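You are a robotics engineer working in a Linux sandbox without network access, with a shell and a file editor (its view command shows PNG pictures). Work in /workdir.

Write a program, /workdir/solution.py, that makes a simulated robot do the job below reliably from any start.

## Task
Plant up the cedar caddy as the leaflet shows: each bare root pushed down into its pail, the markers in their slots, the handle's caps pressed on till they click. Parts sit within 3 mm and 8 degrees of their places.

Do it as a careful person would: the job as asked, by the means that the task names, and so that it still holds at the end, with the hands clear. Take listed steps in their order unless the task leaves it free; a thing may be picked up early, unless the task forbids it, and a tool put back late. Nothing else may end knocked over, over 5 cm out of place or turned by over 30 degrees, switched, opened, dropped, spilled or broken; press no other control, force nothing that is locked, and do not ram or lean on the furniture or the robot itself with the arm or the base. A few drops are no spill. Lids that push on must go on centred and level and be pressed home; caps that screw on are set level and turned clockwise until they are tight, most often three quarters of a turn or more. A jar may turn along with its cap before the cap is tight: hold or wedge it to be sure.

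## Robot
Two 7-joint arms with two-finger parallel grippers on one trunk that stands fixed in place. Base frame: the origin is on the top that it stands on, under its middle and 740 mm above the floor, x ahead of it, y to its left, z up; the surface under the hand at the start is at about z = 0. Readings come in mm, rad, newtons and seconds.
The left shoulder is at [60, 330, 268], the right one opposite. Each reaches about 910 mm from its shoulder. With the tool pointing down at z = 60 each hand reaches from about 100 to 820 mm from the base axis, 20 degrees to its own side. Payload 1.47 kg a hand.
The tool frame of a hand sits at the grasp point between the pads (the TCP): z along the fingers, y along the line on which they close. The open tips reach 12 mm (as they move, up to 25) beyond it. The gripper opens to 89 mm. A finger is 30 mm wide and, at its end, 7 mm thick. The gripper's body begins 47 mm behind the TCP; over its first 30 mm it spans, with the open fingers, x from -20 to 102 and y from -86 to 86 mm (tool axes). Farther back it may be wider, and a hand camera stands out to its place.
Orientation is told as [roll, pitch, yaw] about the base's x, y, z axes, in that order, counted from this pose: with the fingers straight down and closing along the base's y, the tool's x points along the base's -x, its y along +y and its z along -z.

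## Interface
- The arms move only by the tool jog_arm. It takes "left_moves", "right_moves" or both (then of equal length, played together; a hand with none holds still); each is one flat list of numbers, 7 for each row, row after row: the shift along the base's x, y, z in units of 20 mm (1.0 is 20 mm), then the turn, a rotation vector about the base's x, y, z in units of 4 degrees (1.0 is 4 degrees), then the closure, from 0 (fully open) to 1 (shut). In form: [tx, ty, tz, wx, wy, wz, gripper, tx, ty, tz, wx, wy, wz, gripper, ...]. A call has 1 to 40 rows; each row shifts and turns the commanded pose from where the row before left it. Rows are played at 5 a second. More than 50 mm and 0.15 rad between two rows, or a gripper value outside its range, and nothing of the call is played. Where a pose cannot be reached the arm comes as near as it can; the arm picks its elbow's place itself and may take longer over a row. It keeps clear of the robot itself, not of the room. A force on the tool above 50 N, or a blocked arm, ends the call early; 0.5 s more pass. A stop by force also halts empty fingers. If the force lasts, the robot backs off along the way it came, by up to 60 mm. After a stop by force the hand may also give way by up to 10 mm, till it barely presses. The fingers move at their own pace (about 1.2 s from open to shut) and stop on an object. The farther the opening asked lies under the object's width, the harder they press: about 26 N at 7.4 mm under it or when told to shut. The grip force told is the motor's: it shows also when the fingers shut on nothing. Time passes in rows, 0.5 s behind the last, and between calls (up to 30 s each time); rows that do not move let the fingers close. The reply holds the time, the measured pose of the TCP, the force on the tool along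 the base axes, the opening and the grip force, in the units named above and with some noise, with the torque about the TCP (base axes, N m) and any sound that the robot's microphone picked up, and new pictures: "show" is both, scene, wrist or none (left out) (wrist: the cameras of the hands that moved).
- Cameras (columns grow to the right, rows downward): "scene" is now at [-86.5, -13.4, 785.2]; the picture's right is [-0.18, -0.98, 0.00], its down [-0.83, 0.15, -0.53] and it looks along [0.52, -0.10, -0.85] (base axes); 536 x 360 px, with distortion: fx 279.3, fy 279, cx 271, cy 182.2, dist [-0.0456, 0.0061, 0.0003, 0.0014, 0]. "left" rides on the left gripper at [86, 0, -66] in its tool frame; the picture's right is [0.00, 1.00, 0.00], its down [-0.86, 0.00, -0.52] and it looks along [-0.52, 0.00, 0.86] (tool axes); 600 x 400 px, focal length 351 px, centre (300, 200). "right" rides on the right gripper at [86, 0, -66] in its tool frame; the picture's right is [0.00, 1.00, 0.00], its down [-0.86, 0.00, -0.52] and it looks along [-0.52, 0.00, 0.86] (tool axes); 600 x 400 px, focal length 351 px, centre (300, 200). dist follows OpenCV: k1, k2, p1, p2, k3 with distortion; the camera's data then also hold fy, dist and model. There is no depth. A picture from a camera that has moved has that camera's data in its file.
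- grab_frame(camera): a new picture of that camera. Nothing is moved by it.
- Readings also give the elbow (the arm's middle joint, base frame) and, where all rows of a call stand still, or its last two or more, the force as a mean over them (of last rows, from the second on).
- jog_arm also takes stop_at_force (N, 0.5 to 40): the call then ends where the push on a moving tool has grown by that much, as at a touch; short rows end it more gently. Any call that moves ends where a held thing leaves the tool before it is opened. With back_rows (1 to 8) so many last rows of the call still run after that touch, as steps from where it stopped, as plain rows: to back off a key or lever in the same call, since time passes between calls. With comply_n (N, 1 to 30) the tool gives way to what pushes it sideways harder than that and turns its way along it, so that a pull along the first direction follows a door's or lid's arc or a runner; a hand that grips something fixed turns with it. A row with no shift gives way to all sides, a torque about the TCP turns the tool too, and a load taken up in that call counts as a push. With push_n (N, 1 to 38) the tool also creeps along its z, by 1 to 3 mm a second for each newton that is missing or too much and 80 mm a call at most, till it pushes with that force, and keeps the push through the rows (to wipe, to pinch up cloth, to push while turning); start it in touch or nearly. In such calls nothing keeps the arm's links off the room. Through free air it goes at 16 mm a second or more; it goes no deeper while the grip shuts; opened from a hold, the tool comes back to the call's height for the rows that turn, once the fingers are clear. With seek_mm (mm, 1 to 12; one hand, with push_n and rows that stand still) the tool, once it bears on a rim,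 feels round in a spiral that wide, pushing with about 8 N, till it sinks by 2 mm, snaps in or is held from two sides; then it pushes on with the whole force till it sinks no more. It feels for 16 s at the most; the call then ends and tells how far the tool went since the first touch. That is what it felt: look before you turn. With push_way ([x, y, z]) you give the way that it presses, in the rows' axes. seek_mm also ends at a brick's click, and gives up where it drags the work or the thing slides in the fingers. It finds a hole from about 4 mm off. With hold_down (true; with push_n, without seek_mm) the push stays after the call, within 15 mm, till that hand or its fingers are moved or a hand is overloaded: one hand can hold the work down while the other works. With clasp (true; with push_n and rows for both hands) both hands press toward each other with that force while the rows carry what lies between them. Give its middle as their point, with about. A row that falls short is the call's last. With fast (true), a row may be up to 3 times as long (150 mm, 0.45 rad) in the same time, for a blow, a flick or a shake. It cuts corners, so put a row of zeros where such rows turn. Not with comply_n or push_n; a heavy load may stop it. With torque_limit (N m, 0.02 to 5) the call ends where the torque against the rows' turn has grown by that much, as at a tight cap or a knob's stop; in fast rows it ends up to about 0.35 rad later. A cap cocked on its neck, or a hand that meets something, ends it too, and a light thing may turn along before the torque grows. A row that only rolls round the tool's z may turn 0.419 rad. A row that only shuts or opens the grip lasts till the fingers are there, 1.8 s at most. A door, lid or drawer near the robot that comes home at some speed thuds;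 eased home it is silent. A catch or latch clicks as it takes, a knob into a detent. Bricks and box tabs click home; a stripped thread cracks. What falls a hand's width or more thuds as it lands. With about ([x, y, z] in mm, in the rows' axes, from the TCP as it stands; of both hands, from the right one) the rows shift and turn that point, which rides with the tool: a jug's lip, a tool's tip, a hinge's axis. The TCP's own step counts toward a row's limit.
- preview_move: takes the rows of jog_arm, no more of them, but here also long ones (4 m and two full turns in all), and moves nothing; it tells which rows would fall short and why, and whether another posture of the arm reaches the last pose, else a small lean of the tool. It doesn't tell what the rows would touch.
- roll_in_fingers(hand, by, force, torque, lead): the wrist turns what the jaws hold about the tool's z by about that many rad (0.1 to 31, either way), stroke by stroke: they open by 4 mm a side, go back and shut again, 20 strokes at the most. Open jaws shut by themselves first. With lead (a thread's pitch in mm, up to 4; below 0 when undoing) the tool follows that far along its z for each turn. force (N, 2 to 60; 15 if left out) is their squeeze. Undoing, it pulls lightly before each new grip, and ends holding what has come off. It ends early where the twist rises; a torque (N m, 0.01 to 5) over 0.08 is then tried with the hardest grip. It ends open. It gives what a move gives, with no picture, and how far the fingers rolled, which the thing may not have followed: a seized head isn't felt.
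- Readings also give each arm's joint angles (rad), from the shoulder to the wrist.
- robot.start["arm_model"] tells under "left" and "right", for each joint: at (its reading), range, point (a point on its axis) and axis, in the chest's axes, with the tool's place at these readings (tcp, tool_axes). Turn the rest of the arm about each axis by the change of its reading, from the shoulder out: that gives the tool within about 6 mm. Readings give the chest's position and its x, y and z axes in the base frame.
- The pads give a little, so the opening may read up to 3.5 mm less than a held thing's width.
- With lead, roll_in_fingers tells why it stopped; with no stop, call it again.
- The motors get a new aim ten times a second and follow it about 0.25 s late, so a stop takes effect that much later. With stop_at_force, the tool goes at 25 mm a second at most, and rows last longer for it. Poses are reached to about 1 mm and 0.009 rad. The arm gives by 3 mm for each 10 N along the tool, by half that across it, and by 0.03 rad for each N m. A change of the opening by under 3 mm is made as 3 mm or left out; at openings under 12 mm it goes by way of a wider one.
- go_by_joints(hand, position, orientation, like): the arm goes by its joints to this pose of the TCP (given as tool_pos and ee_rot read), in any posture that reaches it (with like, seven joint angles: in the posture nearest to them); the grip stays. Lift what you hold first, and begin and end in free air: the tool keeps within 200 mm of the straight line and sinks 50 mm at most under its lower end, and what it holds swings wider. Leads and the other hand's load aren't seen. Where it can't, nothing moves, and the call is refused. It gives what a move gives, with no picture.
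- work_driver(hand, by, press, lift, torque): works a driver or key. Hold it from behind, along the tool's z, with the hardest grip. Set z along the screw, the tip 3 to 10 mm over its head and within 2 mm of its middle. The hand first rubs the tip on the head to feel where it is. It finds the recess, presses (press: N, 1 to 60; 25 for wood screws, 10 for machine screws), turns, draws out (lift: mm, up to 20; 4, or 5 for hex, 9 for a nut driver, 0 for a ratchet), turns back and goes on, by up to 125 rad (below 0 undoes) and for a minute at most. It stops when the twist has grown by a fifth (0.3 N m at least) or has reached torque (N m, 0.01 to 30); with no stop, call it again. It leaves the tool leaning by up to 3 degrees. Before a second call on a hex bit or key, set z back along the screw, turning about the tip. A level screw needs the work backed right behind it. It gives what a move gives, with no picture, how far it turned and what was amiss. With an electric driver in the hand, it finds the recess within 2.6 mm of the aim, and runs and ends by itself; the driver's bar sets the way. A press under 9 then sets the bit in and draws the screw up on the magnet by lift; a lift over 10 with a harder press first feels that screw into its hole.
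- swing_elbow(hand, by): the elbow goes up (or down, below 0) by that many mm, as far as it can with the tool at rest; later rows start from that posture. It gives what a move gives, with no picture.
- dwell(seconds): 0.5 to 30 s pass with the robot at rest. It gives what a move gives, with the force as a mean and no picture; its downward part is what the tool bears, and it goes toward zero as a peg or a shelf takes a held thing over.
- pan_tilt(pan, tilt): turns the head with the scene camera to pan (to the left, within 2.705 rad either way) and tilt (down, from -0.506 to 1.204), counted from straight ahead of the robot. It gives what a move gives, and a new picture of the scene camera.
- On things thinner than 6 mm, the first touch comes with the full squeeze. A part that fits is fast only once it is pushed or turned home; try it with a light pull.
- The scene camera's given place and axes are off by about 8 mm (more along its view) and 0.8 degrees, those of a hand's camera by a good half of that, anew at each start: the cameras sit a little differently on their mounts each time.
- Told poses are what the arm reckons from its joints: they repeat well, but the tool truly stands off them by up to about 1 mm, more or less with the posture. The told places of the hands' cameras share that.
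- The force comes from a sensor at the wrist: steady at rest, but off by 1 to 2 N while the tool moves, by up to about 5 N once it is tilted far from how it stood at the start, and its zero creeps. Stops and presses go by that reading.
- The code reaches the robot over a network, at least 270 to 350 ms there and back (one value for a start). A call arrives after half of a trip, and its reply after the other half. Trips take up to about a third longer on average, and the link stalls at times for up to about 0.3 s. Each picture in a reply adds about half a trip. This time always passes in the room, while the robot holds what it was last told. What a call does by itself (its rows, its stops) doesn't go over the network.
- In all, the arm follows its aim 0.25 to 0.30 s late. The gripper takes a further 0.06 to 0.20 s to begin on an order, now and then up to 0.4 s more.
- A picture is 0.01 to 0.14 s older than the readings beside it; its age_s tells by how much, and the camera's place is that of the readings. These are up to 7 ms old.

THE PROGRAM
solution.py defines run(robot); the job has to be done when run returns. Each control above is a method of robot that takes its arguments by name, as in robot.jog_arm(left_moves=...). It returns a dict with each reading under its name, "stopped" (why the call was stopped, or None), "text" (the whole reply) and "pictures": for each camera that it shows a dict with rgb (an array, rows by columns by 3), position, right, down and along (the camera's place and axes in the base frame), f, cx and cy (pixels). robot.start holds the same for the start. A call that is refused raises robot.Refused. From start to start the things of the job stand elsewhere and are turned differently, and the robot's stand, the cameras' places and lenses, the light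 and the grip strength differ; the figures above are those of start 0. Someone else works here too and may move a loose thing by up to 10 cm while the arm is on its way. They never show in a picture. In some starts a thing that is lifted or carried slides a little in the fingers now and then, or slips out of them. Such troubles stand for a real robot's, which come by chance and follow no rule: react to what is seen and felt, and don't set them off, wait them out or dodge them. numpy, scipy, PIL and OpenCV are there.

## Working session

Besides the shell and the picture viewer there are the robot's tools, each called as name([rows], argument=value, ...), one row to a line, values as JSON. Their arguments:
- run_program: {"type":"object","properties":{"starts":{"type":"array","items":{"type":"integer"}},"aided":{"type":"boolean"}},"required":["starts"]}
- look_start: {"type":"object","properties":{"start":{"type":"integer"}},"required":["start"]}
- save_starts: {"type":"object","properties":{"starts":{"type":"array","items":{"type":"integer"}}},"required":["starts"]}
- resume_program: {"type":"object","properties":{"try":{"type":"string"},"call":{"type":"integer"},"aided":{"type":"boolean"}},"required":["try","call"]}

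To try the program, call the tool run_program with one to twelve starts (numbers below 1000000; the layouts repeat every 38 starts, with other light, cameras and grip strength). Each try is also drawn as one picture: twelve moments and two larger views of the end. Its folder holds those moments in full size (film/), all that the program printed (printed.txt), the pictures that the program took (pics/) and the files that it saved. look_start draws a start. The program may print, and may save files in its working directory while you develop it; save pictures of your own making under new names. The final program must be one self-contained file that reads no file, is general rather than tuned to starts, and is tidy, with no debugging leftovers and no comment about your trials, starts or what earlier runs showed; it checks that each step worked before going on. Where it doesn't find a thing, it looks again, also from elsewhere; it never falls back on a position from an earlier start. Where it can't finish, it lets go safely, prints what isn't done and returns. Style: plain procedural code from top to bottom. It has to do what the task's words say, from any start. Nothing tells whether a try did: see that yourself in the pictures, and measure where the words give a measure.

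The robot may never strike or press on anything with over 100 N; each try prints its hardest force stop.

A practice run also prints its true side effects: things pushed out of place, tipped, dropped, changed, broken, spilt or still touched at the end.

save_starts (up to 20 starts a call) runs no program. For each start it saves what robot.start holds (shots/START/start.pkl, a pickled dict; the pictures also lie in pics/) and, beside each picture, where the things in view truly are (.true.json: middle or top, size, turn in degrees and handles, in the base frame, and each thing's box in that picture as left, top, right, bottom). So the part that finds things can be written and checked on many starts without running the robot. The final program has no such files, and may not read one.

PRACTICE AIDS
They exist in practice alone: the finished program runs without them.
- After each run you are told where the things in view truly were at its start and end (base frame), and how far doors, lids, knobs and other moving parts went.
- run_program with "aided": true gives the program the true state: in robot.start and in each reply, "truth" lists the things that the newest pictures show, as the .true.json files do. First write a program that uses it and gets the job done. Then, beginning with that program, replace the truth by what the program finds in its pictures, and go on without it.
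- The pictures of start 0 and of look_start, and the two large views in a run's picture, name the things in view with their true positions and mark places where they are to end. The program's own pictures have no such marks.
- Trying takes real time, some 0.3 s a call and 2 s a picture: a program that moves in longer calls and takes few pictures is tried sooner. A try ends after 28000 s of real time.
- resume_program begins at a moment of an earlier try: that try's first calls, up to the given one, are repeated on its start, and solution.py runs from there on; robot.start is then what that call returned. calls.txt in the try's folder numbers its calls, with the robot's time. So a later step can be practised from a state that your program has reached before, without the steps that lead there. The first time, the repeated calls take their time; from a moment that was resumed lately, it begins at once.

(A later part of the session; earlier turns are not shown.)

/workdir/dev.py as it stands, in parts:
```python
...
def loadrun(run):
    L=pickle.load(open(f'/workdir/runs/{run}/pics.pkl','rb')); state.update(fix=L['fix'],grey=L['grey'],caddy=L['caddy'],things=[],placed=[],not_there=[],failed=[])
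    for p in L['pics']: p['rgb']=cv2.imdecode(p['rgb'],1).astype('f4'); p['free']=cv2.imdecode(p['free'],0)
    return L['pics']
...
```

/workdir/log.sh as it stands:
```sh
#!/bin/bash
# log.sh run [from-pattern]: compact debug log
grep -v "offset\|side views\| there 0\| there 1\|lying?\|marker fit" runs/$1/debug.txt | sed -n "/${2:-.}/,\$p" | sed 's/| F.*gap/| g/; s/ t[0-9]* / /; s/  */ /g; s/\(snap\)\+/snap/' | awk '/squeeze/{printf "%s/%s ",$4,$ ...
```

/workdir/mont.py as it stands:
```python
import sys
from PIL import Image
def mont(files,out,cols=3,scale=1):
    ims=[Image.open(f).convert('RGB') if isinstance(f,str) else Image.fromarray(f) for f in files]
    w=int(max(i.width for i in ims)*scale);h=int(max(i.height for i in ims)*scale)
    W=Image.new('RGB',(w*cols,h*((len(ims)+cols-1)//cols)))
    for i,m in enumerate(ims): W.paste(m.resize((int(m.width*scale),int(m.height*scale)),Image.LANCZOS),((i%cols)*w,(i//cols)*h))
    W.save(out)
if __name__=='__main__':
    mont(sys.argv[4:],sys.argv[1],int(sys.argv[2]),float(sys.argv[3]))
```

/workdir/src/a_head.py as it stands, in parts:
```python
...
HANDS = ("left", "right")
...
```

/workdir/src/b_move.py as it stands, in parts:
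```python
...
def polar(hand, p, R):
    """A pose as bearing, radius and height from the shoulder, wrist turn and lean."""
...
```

run_program(starts=[1,4,5,6,9,11,12,13,14,20,29,35], aided=true)

```text
start 1: the program ran to its end; ended at 1748 s after 980 calls; force stops 0; side effects: none; picture: runs/044_start1/film.png
truly, at the start (base frame, mm): small green pail middle [522.0, 306.0, 33.0], turned -168.0 degrees; green marker middle [475.0, 185.0, 40.0], turned -90.0 degrees; small yellow pail middle [303.0, 109.0, 33.0], turned 88.0 degrees; yellow marker middle [475.0, 45.0, 40.0], turned -90.0 degrees; small white pail middle [390.0, 130.0, 33.0], turned -90.0 degrees; white marker middle [475.0, 255.0, 40.0], turned -90.0 degrees; small blue pail middle [320.0, 303.0, 33.0], turned -111.0 degrees; blue marker middle [475.0, 115.0, 40.0], turned -90.0 degrees; handle bar middle [170.0, -9.0, 12.0], turned -75.0 degrees; bare-root pale rosette middle [422.0, -464.0, 31.0], turned -90.0 degrees; bare-root blue rosette middle [493.0, -387.0, 31.0], turned -49.0 degrees; bare-root red rosette middle [316.0, -527.0, 11.0], turned 103.0 degrees; bare-root pink rosette middle [331.0, -316.0, 38.0], turned -90.0 degrees; wooden cap middle [247.0, -408.0, 19.0], turned 19.0 degrees; wooden cap middle [277.0, -310.0, 19.0], turned -123.0 degrees; cedar caddy middle [365.0, -90.0, 84.0], turned -90.0 degrees
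truly, at the end (base frame, mm): small green pail middle [375.0, 13.0, 41.0], turned -90.0 degrees; green marker middle [325.0, 12.0, 48.0], turned -90.0 degrees; small yellow pail middle [375.0, -55.0, 41.0], turned 98.0 degrees; yellow marker middle [325.0, -56.0, 48.0], turned -90.0 degrees; small white pail middle [376.0, -123.0, 41.0], turned 160.0 degrees; white marker middle [325.0, -123.0, 48.0], turned -90.0 degrees; small blue pail middle [375.0, -192.0, 41.0], turned 179.0 degrees; blue marker middle [325.0, -192.0, 48.0], turned -90.0 degrees; handle bar middle [375.0, -89.0, 140.0], turned -90.0 degrees; bare-root pale rosette middle [377.0, 12.0, 62.0], turned 83.0 degrees; bare-root blue rosette middle [373.0, -57.0, 62.0], turned 82.0 degrees; bare-root red rosette middle [376.0, -121.0, 62.0], turned 131.0 degrees; bare-root pink rosette middle [376.0, -191.0, 62.0], turned 1.0 degrees; wooden cap middle [375.0, -239.0, 159.0], turned 70.0 degrees; wooden cap middle [277.0, -310.0, 19.0], turned -123.0 degrees; cedar caddy middle [365.0, -89.0, 84.0], turned -90.0 degrees
GIVEUP there is no room to take the cap cap
done ['fit_handle'] 980 calls 210 pics 2636 s

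start 4: the program ran to its end; ended at 1481 s after 735 calls; force stops 0; side effects: none; picture: runs/044_start4/film.png
truly, at the start (base frame, mm): small green pail middle [373.0, 198.0, 33.0], turned -102.0 degrees; green marker middle [475.0, 85.0, 40.0], turned -90.0 degrees; small yellow pail middle [300.0, 30.0, 33.0], turned -90.0 degrees; yellow marker middle [475.0, -55.0, 40.0], turned -90.0 degrees; small white pail middle [403.0, 25.0, 33.0], turned -69.0 degrees; white marker middle [475.0, 155.0, 40.0], turned -90.0 degrees; small blue pail middle [300.0, 120.0, 33.0], turned -90.0 degrees; blue marker middle [475.0, 15.0, 40.0], turned -90.0 degrees; handle bar middle [161.0, -128.0, 7.0], turned 90.0 degrees; bare-root pale rosette middle [505.0, -515.0, 31.0], turned -156.0 degrees; bare-root blue rosette middle [456.0, -589.0, 31.0], turned 81.0 degrees; bare-root red rosette middle [480.0, -426.0, 17.0], turned 101.0 degrees; bare-root pink rosette middle [331.0, -416.0, 38.0], turned -90.0 degrees; caddy leaflet middle [636.0, -190.0, 134.0], turned -90.0 degrees; cedar caddy middle [365.0, -190.0, 84.0], turned -90.0 degrees; planting board middle [365.0, -190.0, 18.0], turned -90.0 degrees
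truly, at the end (base frame, mm): small green pail middle [373.0, 198.0, 33.0], turned -102.0 degrees; green marker middle [475.0, 85.0, 40.0], turned -90.0 degrees; small yellow pail middle [300.0, 30.0, 33.0], turned -90.0 degrees; yellow marker middle [475.0, -55.0, 40.0], turned -90.0 degrees; small white pail middle [375.0, -223.0, 41.0], turned -169.0 degrees; white marker middle [475.0, 155.0, 40.0], turned -90.0 degrees; small blue pail middle [384.0, 91.0, 33.0], turned 58.0 degrees; blue marker middle [475.0, 15.0, 40.0], turned -90.0 degrees; handle bar middle [161.0, -128.0, 7.0], turned 90.0 degrees; bare-root pale rosette middle [505.0, -515.0, 31.0], turned -156.0 degrees; bare-root blue rosette middle [456.0, -589.0, 31.0], turned 81.0 degrees; bare-root red rosette middle [480.0, -426.0, 17.0], turned 101.0 degrees; bare-root pink rosette middle [331.0, -416.0, 38.0], turned -90.0 degrees; wooden cap middle [216.0, -533.0, 19.0], turned -120.0 degrees; wooden cap middle [201.0, -360.0, 19.0], turned 124.0 degrees; cedar caddy middle [365.0, -190.0, 84.0], turned -90.0 degrees
GIVEUP the pails could not all be seated
done ['look_round'] 735 calls 209 pics 1698 s

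start 5: the program ran to its end; ended at 48 s after 17 calls; force stops 0; side effects: none; picture: runs/044_start5/film.png
truly, at the start (base frame, mm): small green pail middle [543.0, 297.0, 30.0], turned 63.0 degrees; green marker middle [475.0, 185.0, 40.0], turned -90.0 degrees; small yellow pail middle [300.0, 130.0, 33.0], turned -90.0 degrees; yellow marker middle [475.0, 45.0, 40.0], turned -90.0 degrees; small white pail middle [474.0, -55.0, 33.0], turned -69.0 degrees; white marker middle [475.0, 255.0, 40.0], turned -90.0 degrees; small blue pail middle [316.0, 307.0, 33.0], turned -82.0 degrees; blue marker middle [475.0, 115.0, 40.0], turned -90.0 degrees; handle bar middle [179.0, 45.0, 13.0], turned 107.0 degrees; bare-root pale rosette middle [387.0, -477.0, 31.0], turned -111.0 degrees; bare-root blue rosette middle [321.0, -468.0, 31.0], turned 11.0 degrees; bare-root red rosette middle [502.0, -347.0, 17.0], turned -38.0 degrees; bare-root pink rosette middle [331.0, -316.0, 38.0], turned -90.0 degrees; wooden cap middle [248.0, -270.0, 19.0], turned 22.0 degrees; wooden cap middle [246.0, -462.0, 19.0], turned 35.0 degrees; cedar caddy middle [365.0, -90.0, 84.0], turned -90.0 degrees
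truly, at the end (base frame, mm): small green pail middle [543.0, 297.0, 30.0], turned 63.0 degrees; green marker middle [475.0, 185.0, 40.0], turned -90.0 degrees; small yellow pail middle [300.0, 130.0, 33.0], turned -90.0 degrees; yellow marker middle [475.0, 45.0, 40.0], turned -90.0 degrees; small white pail middle [474.0, -55.0, 33.0], turned -69.0 degrees; white marker middle [475.0, 255.0, 40.0], turned -90.0 degrees; small blue pail middle [316.0, 307.0, 33.0], turned -82.0 degrees; blue marker middle [475.0, 115.0, 40.0], turned -90.0 degrees; handle bar middle [179.0, 45.0, 13.0], turned 107.0 degrees; bare-root pale rosette middle [387.0, -477.0, 31.0], turned -111.0 degrees; bare-root blue rosette middle [321.0, -468.0, 31.0], turned 11.0 degrees; bare-root red rosette middle [502.0, -347.0, 17.0], turned -38.0 degrees; bare-root pink rosette middle [331.0, -316.0, 38.0], turned -90.0 degrees; wooden cap middle [248.0, -270.0, 19.0], turned 22.0 degrees; wooden cap middle [246.0, -462.0, 19.0], turned 35.0 degrees; cedar caddy middle [365.0, -90.0, 84.0], turned -90.0 degrees
GIVEUP the caddy's holes and slots could not be measured
done [] 17 calls 8 pics 43 s

start 6: the program ran to its end; ended at 693 s after 376 calls; force stops 0; side effects: none; picture: runs/044_start6/film.png
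truly, at the start (base frame, mm): small green pail middle [424.0, 215.0, 33.0], turned -112.0 degrees; green marker middle [475.0, 135.0, 40.0], turned -90.0 degrees; small yellow pail middle [483.0, -168.0, 33.0], turned -45.0 degrees; yellow marker middle [475.0, -5.0, 40.0], turned -90.0 degrees; small white pail middle [390.0, 80.0, 33.0], turned -90.0 degrees; white marker middle [475.0, 205.0, 40.0], turned -90.0 degrees; small blue pail middle [313.0, 219.0, 33.0], turned 11.0 degrees; blue marker middle [475.0, 65.0, 40.0], turned -90.0 degrees; handle bar middle [215.0, -96.0, 19.0], turned 105.0 degrees; bare-root pale rosette middle [498.0, -445.0, 31.0], turned 134.0 degrees; bare-root blue rosette middle [384.0, -519.0, 31.0], turned -179.0 degrees; bare-root red rosette middle [493.0, -383.0, 17.0], turned 172.0 degrees; bare-root pink rosette middle [331.0, -366.0, 38.0], turned -90.0 degrees; wooden cap middle [210.0, -387.0, 19.0], turned -123.0 degrees; cedar caddy middle [365.0, -140.0, 84.0], turned -90.0 degrees; planting board middle [365.0, -140.0, 18.0], turned -90.0 degrees
truly, at the end (base frame, mm): small green pail middle [375.0, -38.0, 41.0], turned -13.0 degrees; small yellow pail middle [375.0, -106.0, 41.0], turned -45.0 degrees; small white pail middle [376.0, -174.0, 41.0], turned 159.0 degrees; white marker middle [475.0, 205.0, 40.0], turned -90.0 degrees; small blue pail middle [376.0, -242.0, 41.0], turned -39.0 degrees; handle bar middle [215.0, -96.0, 19.0], turned 105.0 degrees; bare-root pale rosette middle [376.0, -36.0, 62.0], turned 175.0 degrees; bare-root blue rosette middle [323.0, -29.0, 55.0], turned -70.0 degrees; bare-root red rosette middle [493.0, -383.0, 17.0], turned 172.0 degrees; bare-root pink rosette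 middle [331.0, -366.0, 38.0], turned -90.0 degrees; wooden cap middle [210.0, -387.0, 19.0], turned -123.0 degrees; wooden cap middle [222.0, -491.0, 19.0], turned -4.0 degrees; cedar caddy middle [365.0, -140.0, 84.0], turned -90.0 degrees; planting board middle [365.0, -140.0, 18.0], turned -90.0 degrees; yellow t-shirt middle [232.0, -848.0, 2.0], its own corners (two of the hem, then the upper outer ends) [[-27.0, -1030.0, 2.0], [-27.0, -666.0, 3.0], [359.0, -573.0, 3.0], [359.0, -1122.0, 3.0]], the middle of its top edge [456.0, -848.0, 2.0], 100% lying open
GIVEUP a blue rosette was not found
done ['seat_pails'] 376 calls 103 pics 810 s

start 9: the program ran to its end; ended at 1595 s after 921 calls; force stops 0; side effects: none; picture: runs/044_start9/film.png
truly, at the start (base frame, mm): small green pail middle [502.0, 329.0, 29.0], turned -101.0 degrees; green marker middle [475.0, 185.0, 40.0], turned -90.0 degrees; small yellow pail middle [300.0, 130.0, 33.0], turned -90.0 degrees; yellow marker middle [475.0, 45.0, 40.0], turned -90.0 degrees; small white pail middle [390.0, 130.0, 33.0], turned -90.0 degrees; white marker middle [475.0, 255.0, 40.0], turned -90.0 degrees; small blue pail middle [393.0, 240.0, 33.0], turned -124.0 degrees; blue marker middle [475.0, 115.0, 40.0], turned -90.0 degrees; handle bar middle [250.0, -90.0, 25.0], turned -90.0 degrees; bare-root pale rosette middle [492.0, -375.0, 31.0], turned -71.0 degrees; bare-root blue rosette middle [386.0, -475.0, 31.0], turned -148.0 degrees; bare-root red rosette middle [418.0, -402.0, 39.0], turned -90.0 degrees; bare-root pink rosette middle [307.0, -483.0, 31.0], turned 176.0 degrees; wooden cap middle [203.0, -28.0, 19.0], turned -46.0 degrees; wooden cap middle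 [162.0, -351.0, 11.0], turned -8.0 degrees; caddy leaflet middle [636.0, -90.0, 134.0], turned -90.0 degrees
truly, at the end (base frame, mm): small green pail middle [376.0, 12.0, 41.0], turned -115.0 degrees; green marker middle [325.0, 12.0, 48.0], turned -90.0 degrees; small yellow pail middle [375.0, -56.0, 41.0], turned -141.0 degrees; yellow marker middle [326.0, -56.0, 48.0], turned -90.0 degrees; small white pail middle [376.0, -124.0, 41.0], turned 160.0 degrees; white marker middle [326.0, -124.0, 48.0], turned -90.0 degrees; small blue pail middle [375.0, -192.0, 41.0], turned 176.0 degrees; blue marker middle [325.0, -192.0, 48.0], turned -90.0 degrees; handle bar middle [375.0, -89.0, 140.0], turned -90.0 degrees; bare-root pale rosette middle [375.0, 10.0, 62.0], turned -5.0 degrees; bare-root blue rosette middle [373.0, -54.0, 62.0], turned -8.0 degrees; bare-root red rosette middle [378.0, -124.0, 62.0], turned 26.0 degrees; bare-root pink rosette middle [376.0, -191.0, 62.0], turned -3.0 degrees; wooden cap middle [375.0, -240.0, 159.0], turned -87.0 degrees; wooden cap middle [375.0, 60.0, 159.0], turned 14.0 degrees; cedar caddy middle [365.0, -90.0, 84.0], turned -90.0 degrees
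done ['press_caps'] 921 calls 183 pics 2108 s

start 11: the program ran to its end; ended at 1794 s after 1006 calls; force stops 0; side effects: none; picture: runs/044_start11/film.png
truly, at the start (base frame, mm): small green pail middle [407.0, 336.0, 33.0], turned -26.0 degrees; green marker middle [475.0, 285.0, 40.0], turned -90.0 degrees; small yellow pail middle [322.0, 211.0, 33.0], turned 2.0 degrees; yellow marker middle [475.0, 145.0, 40.0], turned -90.0 degrees; small white pail middle [390.0, 230.0, 33.0], turned -90.0 degrees; white marker middle [475.0, 355.0, 40.0], turned -90.0 degrees; small blue pail middle [319.0, 330.0, 33.0], turned 75.0 degrees; blue marker middle [475.0, 215.0, 40.0], turned -90.0 degrees; handle bar middle [250.0, 10.0, 25.0], turned -90.0 degrees; bare-root pale rosette middle [418.0, -214.0, 38.0], turned -90.0 degrees; bare-root blue rosette middle [435.0, -358.0, 31.0], turned -86.0 degrees; bare-root red rosette middle [418.0, -302.0, 39.0], turned -90.0 degrees; bare-root pink rosette middle [351.0, -383.0, 31.0], turned 30.0 degrees; wooden cap middle [123.0, -154.0, 11.0], turned -153.0 degrees; wooden cap middle [95.0, -12.0, 11.0], turned -162.0 degrees; cedar caddy middle [365.0, 10.0, 84.0], turned -90.0 degrees
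truly, at the end (base frame, mm): small green pail middle [376.0, 111.0, 41.0], turned 54.0 degrees; green marker middle [325.0, 112.0, 48.0], turned -90.0 degrees; small yellow pail middle [375.0, 44.0, 41.0], turned 22.0 degrees; yellow marker middle [325.0, 44.0, 48.0], turned -90.0 degrees; small white pail middle [376.0, -24.0, 41.0], turned 170.0 degrees; white marker middle [326.0, -25.0, 48.0], turned -90.0 degrees; small blue pail middle [376.0, -92.0, 41.0], turned -2.0 degrees; blue marker middle [325.0, -93.0, 48.0], turned -90.0 degrees; handle bar middle [375.0, 9.0, 140.0], turned -90.0 degrees; bare-root pale rosette middle [376.0, 109.0, 62.0], turned -2.0 degrees; bare-root blue rosette middle [373.0, 42.0, 62.0], turned 58.0 degrees; bare-root red rosette middle [379.0, -25.0, 62.0], turned 29.0 degrees; bare-root pink rosette middle [375.0, -93.0, 62.0], turned 177.0 degrees; wooden cap middle [375.0, -140.0, 159.0], turned 162.0 degrees; wooden cap middle [95.0, -12.0, 11.0], turned -162.0 degrees; cedar caddy middle [365.0, 10.0, 84.0], turned -90.0 degrees
GIVEUP the caps could not both be pressed on
done ['fit_handle'] 1006 calls 221 pics 2248 s

start 12: the program ran to its end; ended at 1433 s after 775 calls; force stops 0; side effects: none; picture: runs/044_start12/film.png
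truly, at the start (base frame, mm): small green pail middle [388.0, 264.0, 33.0], turned 105.0 degrees; green marker middle [475.0, 185.0, 40.0], turned -90.0 degrees; small yellow pail middle [300.0, 130.0, 33.0], turned -90.0 degrees; yellow marker middle [475.0, 45.0, 40.0], turned -90.0 degrees; small white pail middle [400.0, 122.0, 33.0], turned 88.0 degrees; white marker middle [475.0, 255.0, 40.0], turned -90.0 degrees; small blue pail middle [528.0, 180.0, 33.0], turned 20.0 degrees; blue marker middle [475.0, 115.0, 40.0], turned -90.0 degrees; handle bar middle [181.0, -59.0, 7.0], turned 87.0 degrees; bare-root pale rosette middle [447.0, -482.0, 31.0], turned 155.0 degrees; bare-root blue rosette middle [358.0, -452.0, 31.0], turned -25.0 degrees; bare-root red rosette middle [418.0, -402.0, 39.0], turned -90.0 degrees; bare-root pink rosette middle [486.0, -318.0, 19.0], turned -135.0 degrees; wooden cap middle [235.0, -468.0, 19.0], turned -112.0 degrees; wooden cap middle [253.0, -328.0, 19.0], turned 138.0 degrees; cedar caddy middle [365.0, -90.0, 84.0], turned -90.0 degrees
truly, at the end (base frame, mm): small green pail middle [375.0, 13.0, 41.0], turned -165.0 degrees; green marker middle [325.0, 11.0, 48.0], turned -90.0 degrees; small yellow pail middle [375.0, -56.0, 41.0], turned -140.0 degrees; yellow marker middle [325.0, -56.0, 48.0], turned -90.0 degrees; small white pail middle [374.0, -124.0, 41.0], turned -9.0 degrees; white marker middle [325.0, -124.0, 48.0], turned -91.0 degrees; small blue pail middle [375.0, -192.0, 41.0], turned -48.0 degrees; blue marker middle [324.0, -192.0, 48.0], turned -90.0 degrees; handle bar middle [181.0, -59.0, 7.0], turned 87.0 degrees; bare-root pale rosette middle [376.0, 15.0, 62.0], turned 175.0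 degrees; bare-root blue rosette middle [375.0, -58.0, 62.0], turned 100.0 degrees; bare-root red rosette middle [377.0, -125.0, 62.0], turned 23.0 degrees; bare-root pink rosette middle [375.0, -193.0, 62.0], turned 176.0 degrees; wooden cap middle [236.0, -468.0, 19.0], turned -112.0 degrees; wooden cap middle [253.0, -328.0, 19.0], turned 138.0 degrees; cedar caddy middle [365.0, -90.0, 84.0], turned -90.0 degrees
GIVEUP the handle bar does not go on its pegs
done ['set_markers'] 775 calls 178 pics 1854 s

start 13: the program ran to its end; ended at 1468 s after 722 calls; force stops 0; side effects: none; picture: runs/044_start13/film.png
truly, at the start (base frame, mm): small green pail middle [419.0, 162.0, 33.0], turned -12.0 degrees; green marker middle [475.0, 85.0, 40.0], turned -90.0 degrees; small yellow pail middle [362.0, 21.0, 33.0], turned -20.0 degrees; yellow marker middle [475.0, -55.0, 40.0], turned -90.0 degrees; small white pail middle [477.0, -122.0, 33.0], turned 18.0 degrees; white marker middle [475.0, 155.0, 40.0], turned -90.0 degrees; small blue pail middle [300.0, 148.0, 33.0], turned 176.0 degrees; blue marker middle [475.0, 15.0, 40.0], turned -90.0 degrees; handle bar middle [250.0, -190.0, 25.0], turned -90.0 degrees; bare-root pale rosette middle [356.0, -574.0, 31.0], turned 142.0 degrees; bare-root blue rosette middle [450.0, -573.0, 31.0], turned 30.0 degrees; bare-root red rosette middle [493.0, -396.0, 17.0], turned 76.0 degrees; bare-root pink rosette middle [331.0, -416.0, 38.0], turned -90.0 degrees; wooden cap middle [212.0, -161.0, 19.0], turned 102.0 degrees; caddy leaflet middle [636.0, -190.0, 134.0], turned -90.0 degrees; cedar caddy middle [365.0, -190.0, 84.0], turned -90.0 degrees
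truly, at the end (base frame, mm): small yellow pail middle [362.0, 21.0, 33.0], turned -20.0 degrees; yellow marker middle [475.0, -55.0, 40.0], turned -90.0 degrees; small white pail middle [466.0, -214.0, 33.0], turned 19.0 degrees; small blue pail middle [254.0, 50.0, 33.0], turned 157.0 degrees; blue marker middle [475.0, 15.0, 40.0], turned -90.0 degrees; handle bar middle [250.0, -190.0, 25.0], turned -90.0 degrees; bare-root pale rosette middle [356.0, -574.0, 31.0], turned 142.0 degrees; bare-root blue rosette middle [450.0, -573.0, 31.0], turned 30.0 degrees; bare-root red rosette middle [493.0, -396.0, 17.0], turned 76.0 degrees; bare-root pink rosette middle [331.0, -416.0, 38.0], turned -90.0 degrees; wooden cap middle [212.0, -161.0, 19.0], turned 102.0 degrees; wooden cap middle [60.0, -491.0, 11.0], turned 85.0 degrees; cedar caddy middle [365.0, -190.0, 84.0], turned -90.0 degrees; planting board middle [365.0, -190.0, 18.0], turned -90.0 degrees; yellow t-shirt middle [232.0, -898.0, 2.0], its own corners (two of the hem, then the upper outer ends) [[-28.0, -1080.0, 2.0], [-28.0, -716.0, 3.0], [359.0, -624.0, 3.0], [359.0, -1173.0, 3.0]], the middle of its top edge [456.0, -898.0, 2.0], 100% lying open; caddy leaflet middle [636.0, -190.0, 134.0], turned -90.0 degrees
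GIVEUP the pails could not all be seated
done ['look_round'] 722 calls 204 pics 1691 s

start 14: the program ran to its end; ended at 388 s after 244 calls; force stops 3, the hardest at 64 N; side effects: none; picture: runs/044_start14/film.png
truly, at the start (base frame, mm): small green pail middle [397.0, 174.0, 33.0], turned 160.0 degrees; green marker middle [475.0, 85.0, 40.0], turned -90.0 degrees; small yellow pail middle [300.0, 30.0, 33.0], turned -90.0 degrees; yellow marker middle [475.0, -55.0, 40.0], turned -90.0 degrees; small white pail middle [485.0, -196.0, 33.0], turned -92.0 degrees; white marker middle [475.0, 155.0, 40.0], turned -90.0 degrees; small blue pail middle [308.0, 142.0, 33.0], turned -139.0 degrees; blue marker middle [475.0, 15.0, 40.0], turned -90.0 degrees; handle bar middle [185.0, -3.0, 13.0], turned 81.0 degrees; bare-root pale rosette middle [499.0, -354.0, 31.0], turned 48.0 degrees; bare-root blue rosette middle [481.0, -448.0, 31.0], turned 106.0 degrees; bare-root red rosette middle [441.0, -603.0, 12.0], turned 116.0 degrees; bare-root pink rosette middle [364.0, -573.0, 31.0], turned 130.0 degrees; wooden cap middle [186.0, -248.0, 11.0], turned 37.0 degrees; cedar caddy middle [365.0, -190.0, 84.0], turned -90.0 degrees; planting board middle [365.0, -190.0, 18.0], turned -90.0 degrees
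truly, at the end (base frame, mm): small green pail middle [375.0, -88.0, 41.0], turned -99.0 degrees; green marker middle [475.0, 85.0, 40.0], turned -90.0 degrees; small yellow pail middle [375.0, -156.0, 41.0], turned -81.0 degrees; yellow marker middle [475.0, -55.0, 40.0], turned -90.0 degrees; small white pail middle [485.0, -196.0, 33.0], turned -92.0 degrees; small blue pail middle [374.0, -292.0, 41.0], turned 161.0 degrees; handle bar middle [185.0, -3.0, 13.0], turned 81.0 degrees; bare-root pale rosette middle [499.0, -354.0, 31.0], turned 48.0 degrees; bare-root blue rosette middle [481.0, -448.0, 31.0], turned 106.0 degrees; bare-root red rosette middle [441.0, -603.0, 12.0], turned 116.0 degrees; bare-root pink rosette middle [364.0, -573.0, 31.0], turned 130.0 degrees; wooden cap middle [187.0, -565.0, 11.0], turned -91.0 degrees; wooden cap middle [186.0, -248.0, 11.0], turned 37.0 degrees; caddy leaflet middle [636.0, -190.0, 134.0], turned -90.0 degrees; cedar caddy middle [365.0, -190.0, 84.0], turned -90.0 degrees; planting board middle [365.0, -190.0, 18.0], turned -90.0 degrees
GIVEUP there is no room to take the white pail
done ['look_round'] 244 calls 63 pics 432 s

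start 20: the program ran to its end; ended at 1486 s after 803 calls; force stops 0; side effects: none; picture: runs/044_start20/film.png
truly, at the start (base frame, mm): small green pail middle [421.0, 164.0, 33.0], turned -133.0 degrees; green marker middle [475.0, 85.0, 40.0], turned -90.0 degrees; small yellow pail middle [300.0, 30.0, 33.0], turned -90.0 degrees; yellow marker middle [475.0, -55.0, 40.0], turned -90.0 degrees; small white pail middle [390.0, 30.0, 33.0], turned -90.0 degrees; white marker middle [475.0, 155.0, 40.0], turned -90.0 degrees; small blue pail middle [300.0, 120.0, 33.0], turned -90.0 degrees; blue marker middle [475.0, 15.0, 40.0], turned -90.0 degrees; handle bar middle [250.0, -190.0, 25.0], turned -90.0 degrees; bare-root pale rosette middle [501.0, -530.0, 31.0], turned -110.0 degrees; bare-root red rosette middle [525.0, -465.0, 13.0], turned -113.0 degrees; wooden cap middle [206.0, -258.0, 19.0], turned 75.0 degrees; caddy leaflet middle [636.0, -190.0, 134.0], turned -90.0 degrees; cedar caddy middle [365.0, -190.0, 84.0], turned -90.0 degrees; planting board middle [365.0, -190.0, 18.0], turned -90.0 degrees
truly, at the end (base frame, mm): small green pail middle [375.0, -89.0, 41.0], turned -32.0 degrees; small yellow pail middle [375.0, -156.0, 41.0], turned -81.0 degrees; yellow marker middle [475.0, -55.0, 40.0], turned -90.0 degrees; small white pail middle [375.0, -223.0, 41.0], turned 158.0 degrees; white marker middle [475.0, 155.0, 40.0], turned -90.0 degrees; small blue pail middle [374.0, -292.0, 41.0], turned -94.0 degrees; blue marker middle [475.0, 15.0, 40.0], turned -90.0 degrees; handle bar middle [250.0, -190.0, 25.0], turned -90.0 degrees; bare-root pale rosette middle [375.0, -91.0, 62.0], turned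 5.0 degrees; bare-root blue rosette middle [364.0, 63.0, 19.0], turned -24.0 degrees; bare-root red rosette middle [525.0, -465.0, 13.0], turned -113.0 degrees; bare-root pink rosette middle [375.0, -292.0, 62.0], turned -49.0 degrees; wooden cap middle [222.0, -444.0, 19.0], turned 0.0 degrees; wooden cap middle [206.0, -258.0, 19.0], turned 75.0 degrees; cedar caddy middle [365.0, -190.0, 84.0], turned -90.0 degrees; planting board middle [365.0, -190.0, 18.0], turned -90.0 degrees
GIVEUP the rosettes could not all be planted
done ['seat_pails'] 803 calls 189 pics 1864 s

start 29: the program ran to its end; ended at 1787 s after 947 calls; force stops 0; side effects: none; picture: runs/044_start29/film.png
truly, at the start (base frame, mm): small green pail middle [380.0, 271.0, 33.0], turned 72.0 degrees; green marker middle [475.0, 185.0, 40.0], turned -90.0 degrees; small yellow pail middle [300.0, 130.0, 33.0], turned -90.0 degrees; yellow marker middle [475.0, 45.0, 40.0], turned -90.0 degrees; small white pail middle [390.0, 130.0, 33.0], turned -90.0 degrees; white marker middle [475.0, 255.0, 40.0], turned -90.0 degrees; small blue pail middle [540.0, 221.0, 31.0], turned 112.0 degrees; blue marker middle [475.0, 115.0, 40.0], turned -90.0 degrees; handle bar middle [147.0, -146.0, 19.0], turned -22.0 degrees; bare-root pale rosette middle [333.0, -315.0, 38.0], turned 118.0 degrees; bare-root blue rosette middle [495.0, -283.0, 31.0], turned 18.0 degrees; bare-root red rosette middle [404.0, -485.0, 14.0], turned 13.0 degrees; bare-root pink rosette middle [509.0, -400.0, 31.0], turned 135.0 degrees; wooden cap middle [201.0, -378.0, 19.0], turned 167.0 degrees; wooden cap middle [141.0, -367.0, 11.0], turned 172.0 degrees; cedar caddy middle [365.0, -90.0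, 84.0], turned -90.0 degrees
truly, at the end (base frame, mm): small green pail middle [374.0, 13.0, 41.0], turned 163.0 degrees; green marker middle [325.0, 12.0, 48.0], turned -90.0 degrees; small yellow pail middle [375.0, -57.0, 41.0], turned -129.0 degrees; yellow marker middle [325.0, -56.0, 48.0], turned -90.0 degrees; small white pail middle [374.0, -124.0, 41.0], turned -126.0 degrees; white marker middle [325.0, -124.0, 48.0], turned -89.0 degrees; small blue pail middle [375.0, -192.0, 41.0], turned 53.0 degrees; blue marker middle [325.0, -192.0, 48.0], turned -90.0 degrees; handle bar middle [146.0, -145.0, 19.0], turned -22.0 degrees; bare-root pale rosette middle [375.0, 15.0, 62.0], turned 178.0 degrees; bare-root blue rosette middle [373.0, -58.0, 62.0], turned 59.0 degrees; bare-root red rosette middle [374.0, -126.0, 62.0], turned -64.0 degrees; bare-root pink rosette middle [374.0, -192.0, 62.0], turned 167.0 degrees; wooden cap middle [201.0, -378.0, 19.0], turned 167.0 degrees; wooden cap middle [141.0, -367.0, 11.0], turned 172.0 degrees; cedar caddy middle [365.0, -90.0, 84.0], turned -90.0 degrees
GIVEUP the handle bar does not go on its pegs
done ['set_markers'] 947 calls 273 pics 2129 s

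start 35: the program ran to its end; ended at 431 s after 199 calls; force stops 0; side effects: none; picture: runs/044_start35/film.png
truly, at the start (base frame, mm): small green pail middle [529.0, 175.0, 33.0], turned 89.0 degrees; green marker middle [475.0, 185.0, 40.0], turned -90.0 degrees; small yellow pail middle [300.0, 130.0, 33.0], turned -90.0 degrees; yellow marker middle [475.0, 45.0, 40.0], turned -90.0 degrees; small white pail middle [405.0, 122.0, 33.0], turned 139.0 degrees; white marker middle [475.0, 255.0, 40.0], turned -90.0 degrees; small blue pail middle [340.0, 236.0, 33.0], turned 81.0 degrees; blue marker middle [475.0, 115.0, 40.0], turned -90.0 degrees; handle bar middle [151.0, -120.0, 7.0], turned 93.0 degrees; bare-root pale rosette middle [295.0, -491.0, 31.0], turned -17.0 degrees; bare-root blue rosette middle [404.0, -448.0, 17.0], turned 144.0 degrees; bare-root red rosette middle [509.0, -229.0, 17.0], turned -6.0 degrees; bare-root pink rosette middle [484.0, -387.0, 31.0], turned 169.0 degrees; wooden cap middle [217.0, -398.0, 19.0], turned 22.0 degrees; cedar caddy middle [365.0, -90.0, 84.0], turned -90.0 degrees; planting board middle [365.0, -90.0, 18.0], turned -90.0 degrees
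truly, at the end (base frame, mm): small green pail middle [524.0, 111.0, 32.0], turned 86.0 degrees; green marker middle [475.0, 185.0, 40.0], turned -90.0 degrees; small yellow pail middle [375.0, -55.0, 41.0], turned -140.0 degrees; yellow marker middle [475.0, 45.0, 40.0], turned -90.0 degrees; small white pail middle [374.0, -124.0, 41.0], turned 159.0 degrees; white marker middle [475.0, 255.0, 40.0], turned -90.0 degrees; small blue pail middle [375.0, -192.0, 41.0], turned 21.0 degrees; blue marker middle [475.0, 115.0, 40.0], turned -90.0 degrees; handle bar middle [151.0, -120.0, 7.0], turned 93.0 degrees; bare-root pale rosette middle [295.0, -491.0, 31.0], turned -17.0 degrees; bare-root blue rosette middle [404.0, -448.0, 17.0], turned 144.0 degrees; bare-root red rosette middle [509.0, -229.0, 17.0], turned -6.0 degrees; bare-root pink rosette middle [484.0, -387.0, 31.0], turned 169.0 degrees; wooden cap middle [217.0, -398.0, 19.0], turned 22.0 degrees; caddy leaflet middle [636.0, -90.0, 134.0], turned -90.0 degrees; cedar caddy middle [365.0, -90.0, 84.0], turned -90.0 degrees
GIVEUP there is no room to take the green pail
done ['look_round'] 199 calls 70 pics 439 s
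```

```bash
cd /workdir
echo == 4; ./log.sh 044_start4 | head -24; echo == 13; ./log.sh 044_start13 | head -16; echo == 14;  W=170 ./log.sh 044_start14 | tail -16; echo == 35; ./log.sh 044_start35 | tail -12
```

```text
== 4
#48 l [ 365. -189.6 -0. ] ((pai None [402. 26.] 5.92) (pai None [299. 122.] 4.08) (pai None [300. 32.] 3.66) (pai None [373. 199.]
#48 checkpoint look_round
#55 l pail white [402.3 25.5 51.7] [-0.03 -0. 1. ] 0.81 (13.44 7.90 0 54 68) | g 88.8 0.1 
#65 l pail down [-0.2 0.1 1.7] 9.00 [ 0. 0. 11.4] [ 0. 0. -1.] | g 54.4 16.5 
#71 l seated [-0.4 0.8 1.2] | g 68.0 0.0 
#78 l pail blue [299.6 120.5 50.8] [-0.01 -0.01 1. ] 0.79 (22.75 10.35 0 54 68) | g 68.0 0.1 
#96 l held [ 0.6 -0.1 12. ] [ 0. -0.02 -1. ] was [ 0. 0. 11.4] [ 0. 0. -1.] (0.72 0.72 0.72 0.70 0.42) 0.73 | g 54.0 16.6 
#108 l held [ 1. 0. 12.] [ 0.01 -0.01 -1. ] was [ 0.6 -0.1 12. ] [ 0. -0.02 -1. ] (0.73 0.73 0.73 0.35 0.72) 0.73 | g 54.0 16.7 
#115 l put down [384.9 90.2 8. ] 30.63 2.89 | g 70.0 0.0 
#122 l pail blue [384.7 90.9 50.5] [-0.01 -0. 1. ] 0.78 (29.21 10.34 0 54 68) | g 70.0 0.0 
#140 l held [ 0.3 -0.2 11. ] [-0.01 -0.01 -1. ] was [ 0. 0. 11.4] [ 0. 0. -1.] (0.72 0.72 0.72 0.69 0.56) 0.73 | g 54.0 16.3 
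#152 l held [ 0.6 -0.2 11.1] [ 0. -0.01 -1. ] was [ 0.3 -0.2 11. ] [-0.01 -0.01 -1. ] (0.73 0.73 0.73 0.68 0.68) 0.73 | g 54.0 16.
#159 l put down [384.9 90.2 8. ] 30.87 2.88 | g 70.0 0.1 
#166 l pail blue [383.8 90.3 50.7] [-0.01 -0.01 1. ] 0.78 (28.17 10.35 0 54 68) | g 70.0 0.0 
#184 l held [ 1. -0.2 12.1] [-0. -0.01 -1. ] was [ 0. 0. 11.4] [ 0. 0. -1.] (0.73 0.73 0.73 0.68 0.39) 0.73 | g 54.4 16.9 
#196 l held [ 0.9 -0.3 12.3] [-0. -0.02 -1. ] was [ 1. -0.2 12.1] [-0. -0.01 -1. ] (0.71 0.71 0.71 0.64 0.71) 0.71 | g 54.4 16.4 
#203 l put down [384.9 90.2 8. ] 30.54 2.91 | g 70.4 0.1 
#210 l pail blue [384.5 90.4 50.4] [-0.01 -0.01 1. ] 0.78 (29.06 10.35 0 54 68) | g 70.4 0.1 
#228 l held [ 0.1 -0.2 11.2] [-0. -0.02 -1. ] was [ 0. 0. 11.4] [ 0. 0. -1.] (0.73 0.73 0.73 0.60 0.55) 0.73 | g 54.0 16.3 
#240 l held [ 0. -0.3 11.1] [-0. -0.02 -1. ] was [ 0.1 -0.2 11.2] [-0. -0.02 -1. ] (0.73 0.73 0.73 0.67 0.67) 0.73 | g 54.0 16.2 
#247 l put down [384.9 90.2 8. ] 31.39 2.91 | g 70.0 0.1 
#254 l pail blue [384.1 91.3 50.6] [-0.02 -0. 1. ] 0.78 (29.14 10.36 0 54 68) | g 70.0 0.0 
#272 l held [ 1. 0.1 11.7] [ 0.01 -0.01 -1. ] was [ 0. 0. 11.4] [ 0. 0. -1.] (0.72 0.72 0.72 0.69 0.54) 0.72 | g 54.4 16.6 
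#284 l held [ 1.1 -0.2 12. ] [ 0.01 -0.02 -1. ] was [ 1. 0.1 11.7] [ 0.01 -0.01 -1. ] (0.71 0.71 0.71 0.35 0.69) 0.71 | g 54.4 16.
== 13
#48 l [ 364.7 -189.9 0. ] ((pai None [ 476. -122.] 7.93) (pai None [299. 148.] 3.74) (pai None [361. 22.] 3.08) (pai None [419. 16
#48 checkpoint look_round
#55 l pail white [ 476.3 -121.9 52.7] [-0.01 0.01 1. ] 0.82 (19.97 7.33 0 54 68) | g 88.7 0.1 
#58 l not reached [-0.3 -0.1 44.7] | g 68.0 0.1 
#83 l pail white [ 465.2 -213.2 52.8] [-0.03 0.01 1. ] 0.84 None | g 68.0 0.0 
#102 r pail white [ 468. -219.3 59.8] [ 0.02 -0.07 1. ] 0.93 None | g 84.8 0.0 
#110 l pail blue [299.1 147.6 51.3] [-0.01 -0.01 1. ] 0.84 (36.16 10.31 0 54 68) | g 68.0 0.1 
#128 l held [-0.8 0.2 11.7] [ 0. -0. -1.] was [ 0. 0. 11.4] [ 0. 0. -1.] (0.70 0.70 0.70 0.63 0.65) 0.71 | g 54.1 16.4 
#140 l held [-0.5 -0. 11.9] [-0. -0.01 -1. ] was [-0.8 0.2 11.7] [ 0. -0. -1.] (0.72 0.72 0.72 0.42 0.69) 0.72 | g 54.1 16.7 
#147 l put down [254.4 49.9 8. ] 36.16 2.88 | g 70.0 0.1 
#154 l pail blue [254. 50.2 51.1] [-0.01 -0.02 1. ] 0.84 (35.84 10.33 0 54 68) | g 70.0 0.0 
#172 l held [ 0.4 0. 11.2] [-0.01 -0.01 -1. ] was [ 0. 0. 11.4] [ 0. 0. -1.] (0.70 0.70 0.70 0.35 0.64) 0.70 | g 54.1 16.1 
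#184 l held [ 0.4 0.1 11.2] [-0. -0.01 -1. ] was [ 0.4 0. 11.2] [-0.01 -0.01 -1. ] (0.71 0.71 0.71 0.40 0.69) 0.71 | g 54.1 16.6 
#191 l put down [254.4 49.9 8. ] 35.41 2.89 | g 70.0 0.0 
#198 l pail blue [253.4 49.7 51.1] [-0.01 -0.01 1. ] 0.85 (36.08 10.31 0 54 68) | g 70.0 0.0 
#216 l held [-0.1 0. 11.5] [-0. -0.01 -1. ] was [ 0. 0. 11.4] [ 0. 0. -1.] (0.71 0.71 0.71 0.56 0.70) 0.71 | g 54.1 16.8 
== 14
#85 r pail white [ 485.5 -197.1 52.6] [ 0.03 -0.04 1. ] 0.80 None | g 87.2 0.1 stopped in row 4 (left hand): the force on the too
#93 l pail blue [306.8 142.8 51.4] [-0.01 -0. 1. ] 0.84 (24.06 10.28 0 54 68) | g 88.8 0.1 
#111 l held [ 5.1 -0.5 12.3] [-0.02 -0.09 -1. ] was [ 0. 0. 11.4] [ 0. 0. -1.] (0.57 0.57 0.57 0.57 0.40) 0.58 | g 54.0 16.1 
#116 l pail down [ 0.5 -0.1 1.1] 6.49 [ 5.1 -0.5 12.3] [-0.02 -0.09 -1. ] | g 54.0 16.6 
#122 l seated [-1.1 0.2 0.2] | g 68.0 0.1 
#129 l pail yellow [299.1 31. 50.7] [-0.01 -0. 1. ] 0.85 (17.49 7.35 0 54 68) | g 68.0 0.1 
#139 l pail down [ 0.59 -0.23 0.76] 9.00 [ 0. 0. 11.4] [ 0. 0. -1.] | g 54.0 16.4 
#145 l seated [ 0.5 -0.3 1.1] | g 68.0 0.0 
#152 l pail green [396.3 175.3 52.5] [-0.01 0.02 1. ] 0.80 (37.31 11.48 0 54 68) | g 68.0 0.1 
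#163 l pail down [-0. -0.3 2.2] 5.32 [ 0. 0. 11.4] [ 0. 0. -1.] | g 54.5 22.0 
#169 l seated [-0.17 0.49 0.87] | g 68.5 0.1 
#187 l pail white [ 484. -195.2 52.3] [-0.02 0. 1. ] 0.87 None | g 68.5 0.0 
#206 r pail white [ 486. -197.8 54.1] [ 0.02 -0.04 1. ] 0.93 None | g 84.0 0.1 
#225 l pail white [ 485.5 -194.6 53.3] [0.03 0.02 1. ] 0.87 None | g 68.5 0.0 
#244 r pail white [ 485.6 -197.1 52.7] [ 0.03 -0.03 1. ] 0.90 None | g 84.8 0.2 
GIVEUP there is no room to take the white pail
== 35
#102 l pail yellow [299.6 130.1 50.7] [-0.01 -0. 1. ] 0.85 (20.10 7.39 0 54 68) | g 68.0 0.0 
#112 l pail down [0.44 0.03 0.66] 9.00 [ 0. 0. 11.4] [ 0. 0. -1.] | g 54.0 16.9 stopped in row 6 (left hand): the force on the too
#118 l seated [0.2 0.6 1.2] | g 68.0 0.1 
#125 l pail green [528. 174.8 52. ] [-0.02 -0.01 1. ] 0.79 (17.59 11.30 0 54 68) | g 68.0 0.0 
!#133 #133 THUD
#164 l pail green [522.8 93.6 34.6] [-0.05 -0.99 0.13] 0.90 None | g 47.2 0.0 
#171 r pail green [521.9 94.5 34.5] [-0.05 -0.99 0.13] 0.90 None | g 88.8 0.0 
#178 l pail green [522.8 93.8 34.3] [-0.05 -0.99 0.13] 0.90 None | g 47.2 0.0 
#185 r pail green [522.1 94.5 34.5] [-0.05 -0.99 0.13] 0.90 None | g 88.8 0.2 
#192 l pail green [522.5 93.5 34.2] [-0.05 -0.99 0.13] 0.89 None | g 47.2 0.1 
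#199 r pail green [522. 94.6 34.2] [-0.05 -0.99 0.13] 0.92 None | g 88.8 0.0 
GIVEUP there is no room to take the green pail
```

```bash
cd /workdir; sed -n '78,110p' runs/044_start4/calls.txt | awk '{printf "%s:%s:%s ",$1,$2,substr($4,1,4)}'; echo; echo == 14; head -9 runs/044_start14/debug.txt | cut -c1-260 | tail -7; sed -n '48,86p' runs/044_start14/calls.txt | awk '{printf "%s:%s:%s ",$1,$2,substr($4,1,4)}'; echo; ls runs/044_start14 runs/044_start14/film; cat > t_x.py <<'EOF'
from dev import *
for run,cs in (('044_start14',range(48,86)),('044_start4',range(78,96))):
    P=loadrun(run)
    for p in P:
        if p['call'] in cs: print(p['call'],p['hand'],[ (p['poses'][h][0].round(), np.degrees(polar(h,*p['poses'][h])[3:]).round()) for h in HANDS])
EOF
python t_x.py
```

```text
78:185.5:prev 79:188.6:jog_ 80:190.3:jog_ 81:190.6:grab 82:193.7:jog_ 83:196.1:jog_ 84:197.8:jog_ 85:198.1:prev 86:198.4:prev 87:202.9:jog_ 88:208.1:jog_ 89:208.4:grab 90:210.7:jog_ 91:211.0:grab 92:214.4:jog_ 93:214.7:grab 94:218.2:jog_ 95:218.5:grab 96:223.7:jog_ 97:224.4:prev 98:224.8:prev 99:229.4:jog_ 100:234.7:jog_ 101:235.0:grab 102:237.3:jog_ 103:237.6:grab 104:241.0:jog_ 105:241.3:grab 106:244.8:jog_ 107:245.1:grab 108:250.3:jog_ 109:251.0:prev 110:251.3:prev 
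== 14
#66 t140 l pail white [ 484.9 -194.8  52.8] [0.02 0.02 1. ] 0.88 None | F [-0.1 -0.3 -0.1] gap 88.8 0.1  
#68 STOP stopped in row 12 (left hand): the force on the tool passed its limit at 60 N (the reading
#70 STOP stopped in row 4 (right hand): the force on the tool passed its limit at 59 N (the reading
#72 STOP stopped in row 4 (left hand): the force on the tool passed its limit at 64 N (the readings
#85 t156 r pail white [ 485.5 -197.1  52.6] [ 0.03 -0.04 1. ] 0.80 None | F [ 1.1 -10.7  1.5] gap 87.2 0.1  stopped in row 4 (left hand): the force on the too
#93 t176 l pail blue [306.8 142.8 51.4] [-0.01 -0.  1. ] 0.84 (24.06 10.28 0 54 68) | F [-0.2 -0.1 -0.1] gap 88.8 0.1  
#96 t183 l there 0.87 [ 0.28 -0.11 -0.79] | F [-0.4 -0.1 0. ] gap 67.6 0.0  
48:124.0:grab 49:134.0:jog_ 50:134.4:grab 51:137.2:jog_ 52:137.5:grab 53:140.2:jog_ 54:140.6:grab 55:142.6:prev 56:142.9:prev 57:143.3:prev 58:143.7:prev 59:144.1:prev 60:144.4:prev 61:144.8:prev 62:145.2:prev 63:145.5:prev 64:145.9:prev 65:146.2:prev 66:146.6:prev 67:147.8:jog_ 68:151.0:jog_ 69:151.4:grab 70:153.1:jog_ 71:153.5:grab 72:155.6:jog_ 73:155.9:grab 74:157.8:prev 75:158.1:prev 76:158.4:prev 77:158.8:prev 78:159.1:prev 79:159.5:prev 80:159.8:prev 81:160.2:prev 82:160.5:prev 83:160.9:prev 84:161.2:prev 85:161.6:prev 86:165.1:jog_ 
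runs/044_start14:
calls.txt
cp_look_round.pkl
debug.txt
film
film.png
pics
pics.pkl
printed.txt
solution.py

runs/044_start14/film:
00_0s.png
01_24s.png
02_53s.png
03_75s.png
04_102s.png
05_134s.png
06_170s.png
07_204s.png
08_242s.png
09_286s.png
10_337s.png
11_388s.png
48 left [(array([264., 121., 310.]), array([201.,   3.,  -9.])), (array([ 230., -599.,  330.]), array([180.,  -0.,   0.]))]
50 left [(array([439., -80., 217.]), array([227.,  13., -12.])), (array([ 230., -600.,  330.]), array([180.,  -0.,   0.]))]
52 left [(array([ 519., -195.,  231.]), array([229.,   3.,  -3.])), (array([ 230., -599.,  330.]), array([180.,  -0.,   0.]))]
54 left [(array([ 469., -272.,  221.]), array([236.,  11.,  -7.])), (array([ 230., -599.,  330.]), array([180.,  -0.,   0.]))]
69 right [(array([ 491., -272.,  226.]), array([233.,  11., -10.])), (array([ 455., -411.,  274.]), array([160.,  -4.,  -9.]))]
71 right [(array([ 512., -266.,  225.]), array([232.,   9., -12.])), (array([ 478., -402.,  271.]), array([160.,  -2.,  -8.]))]
73 right [(array([ 519., -271.,  223.]), array([229.,   9., -14.])), (array([ 479., -406.,  267.]), array([163.,  -1., -11.]))]
81 left [(array([299., 120., 106.]), array([181.,   1.,  -1.])), (array([ 230., -600.,  330.]), array([180.,   0.,   0.]))]
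89 right [(array([330.,  91., 410.]), array([276.,  -0.,   0.])), (array([330.,  -5., 318.]), array([ 40.,  32., -38.]))]
91 right [(array([330.,  89., 330.]), array([277.,  -0.,  -1.])), (array([330.,  -5., 318.]), array([ 40.,  32., -38.]))]
93 right [(array([330.,  90., 330.]), array([217.,   0.,  -0.])), (array([330.,  -5., 318.]), array([ 40.,  32., -38.]))]
95 right [(array([330.,  90., 330.]), array([157.,   0.,  -0.])), (array([330.,  -5., 318.]), array([ 40.,  32., -38.]))]
```

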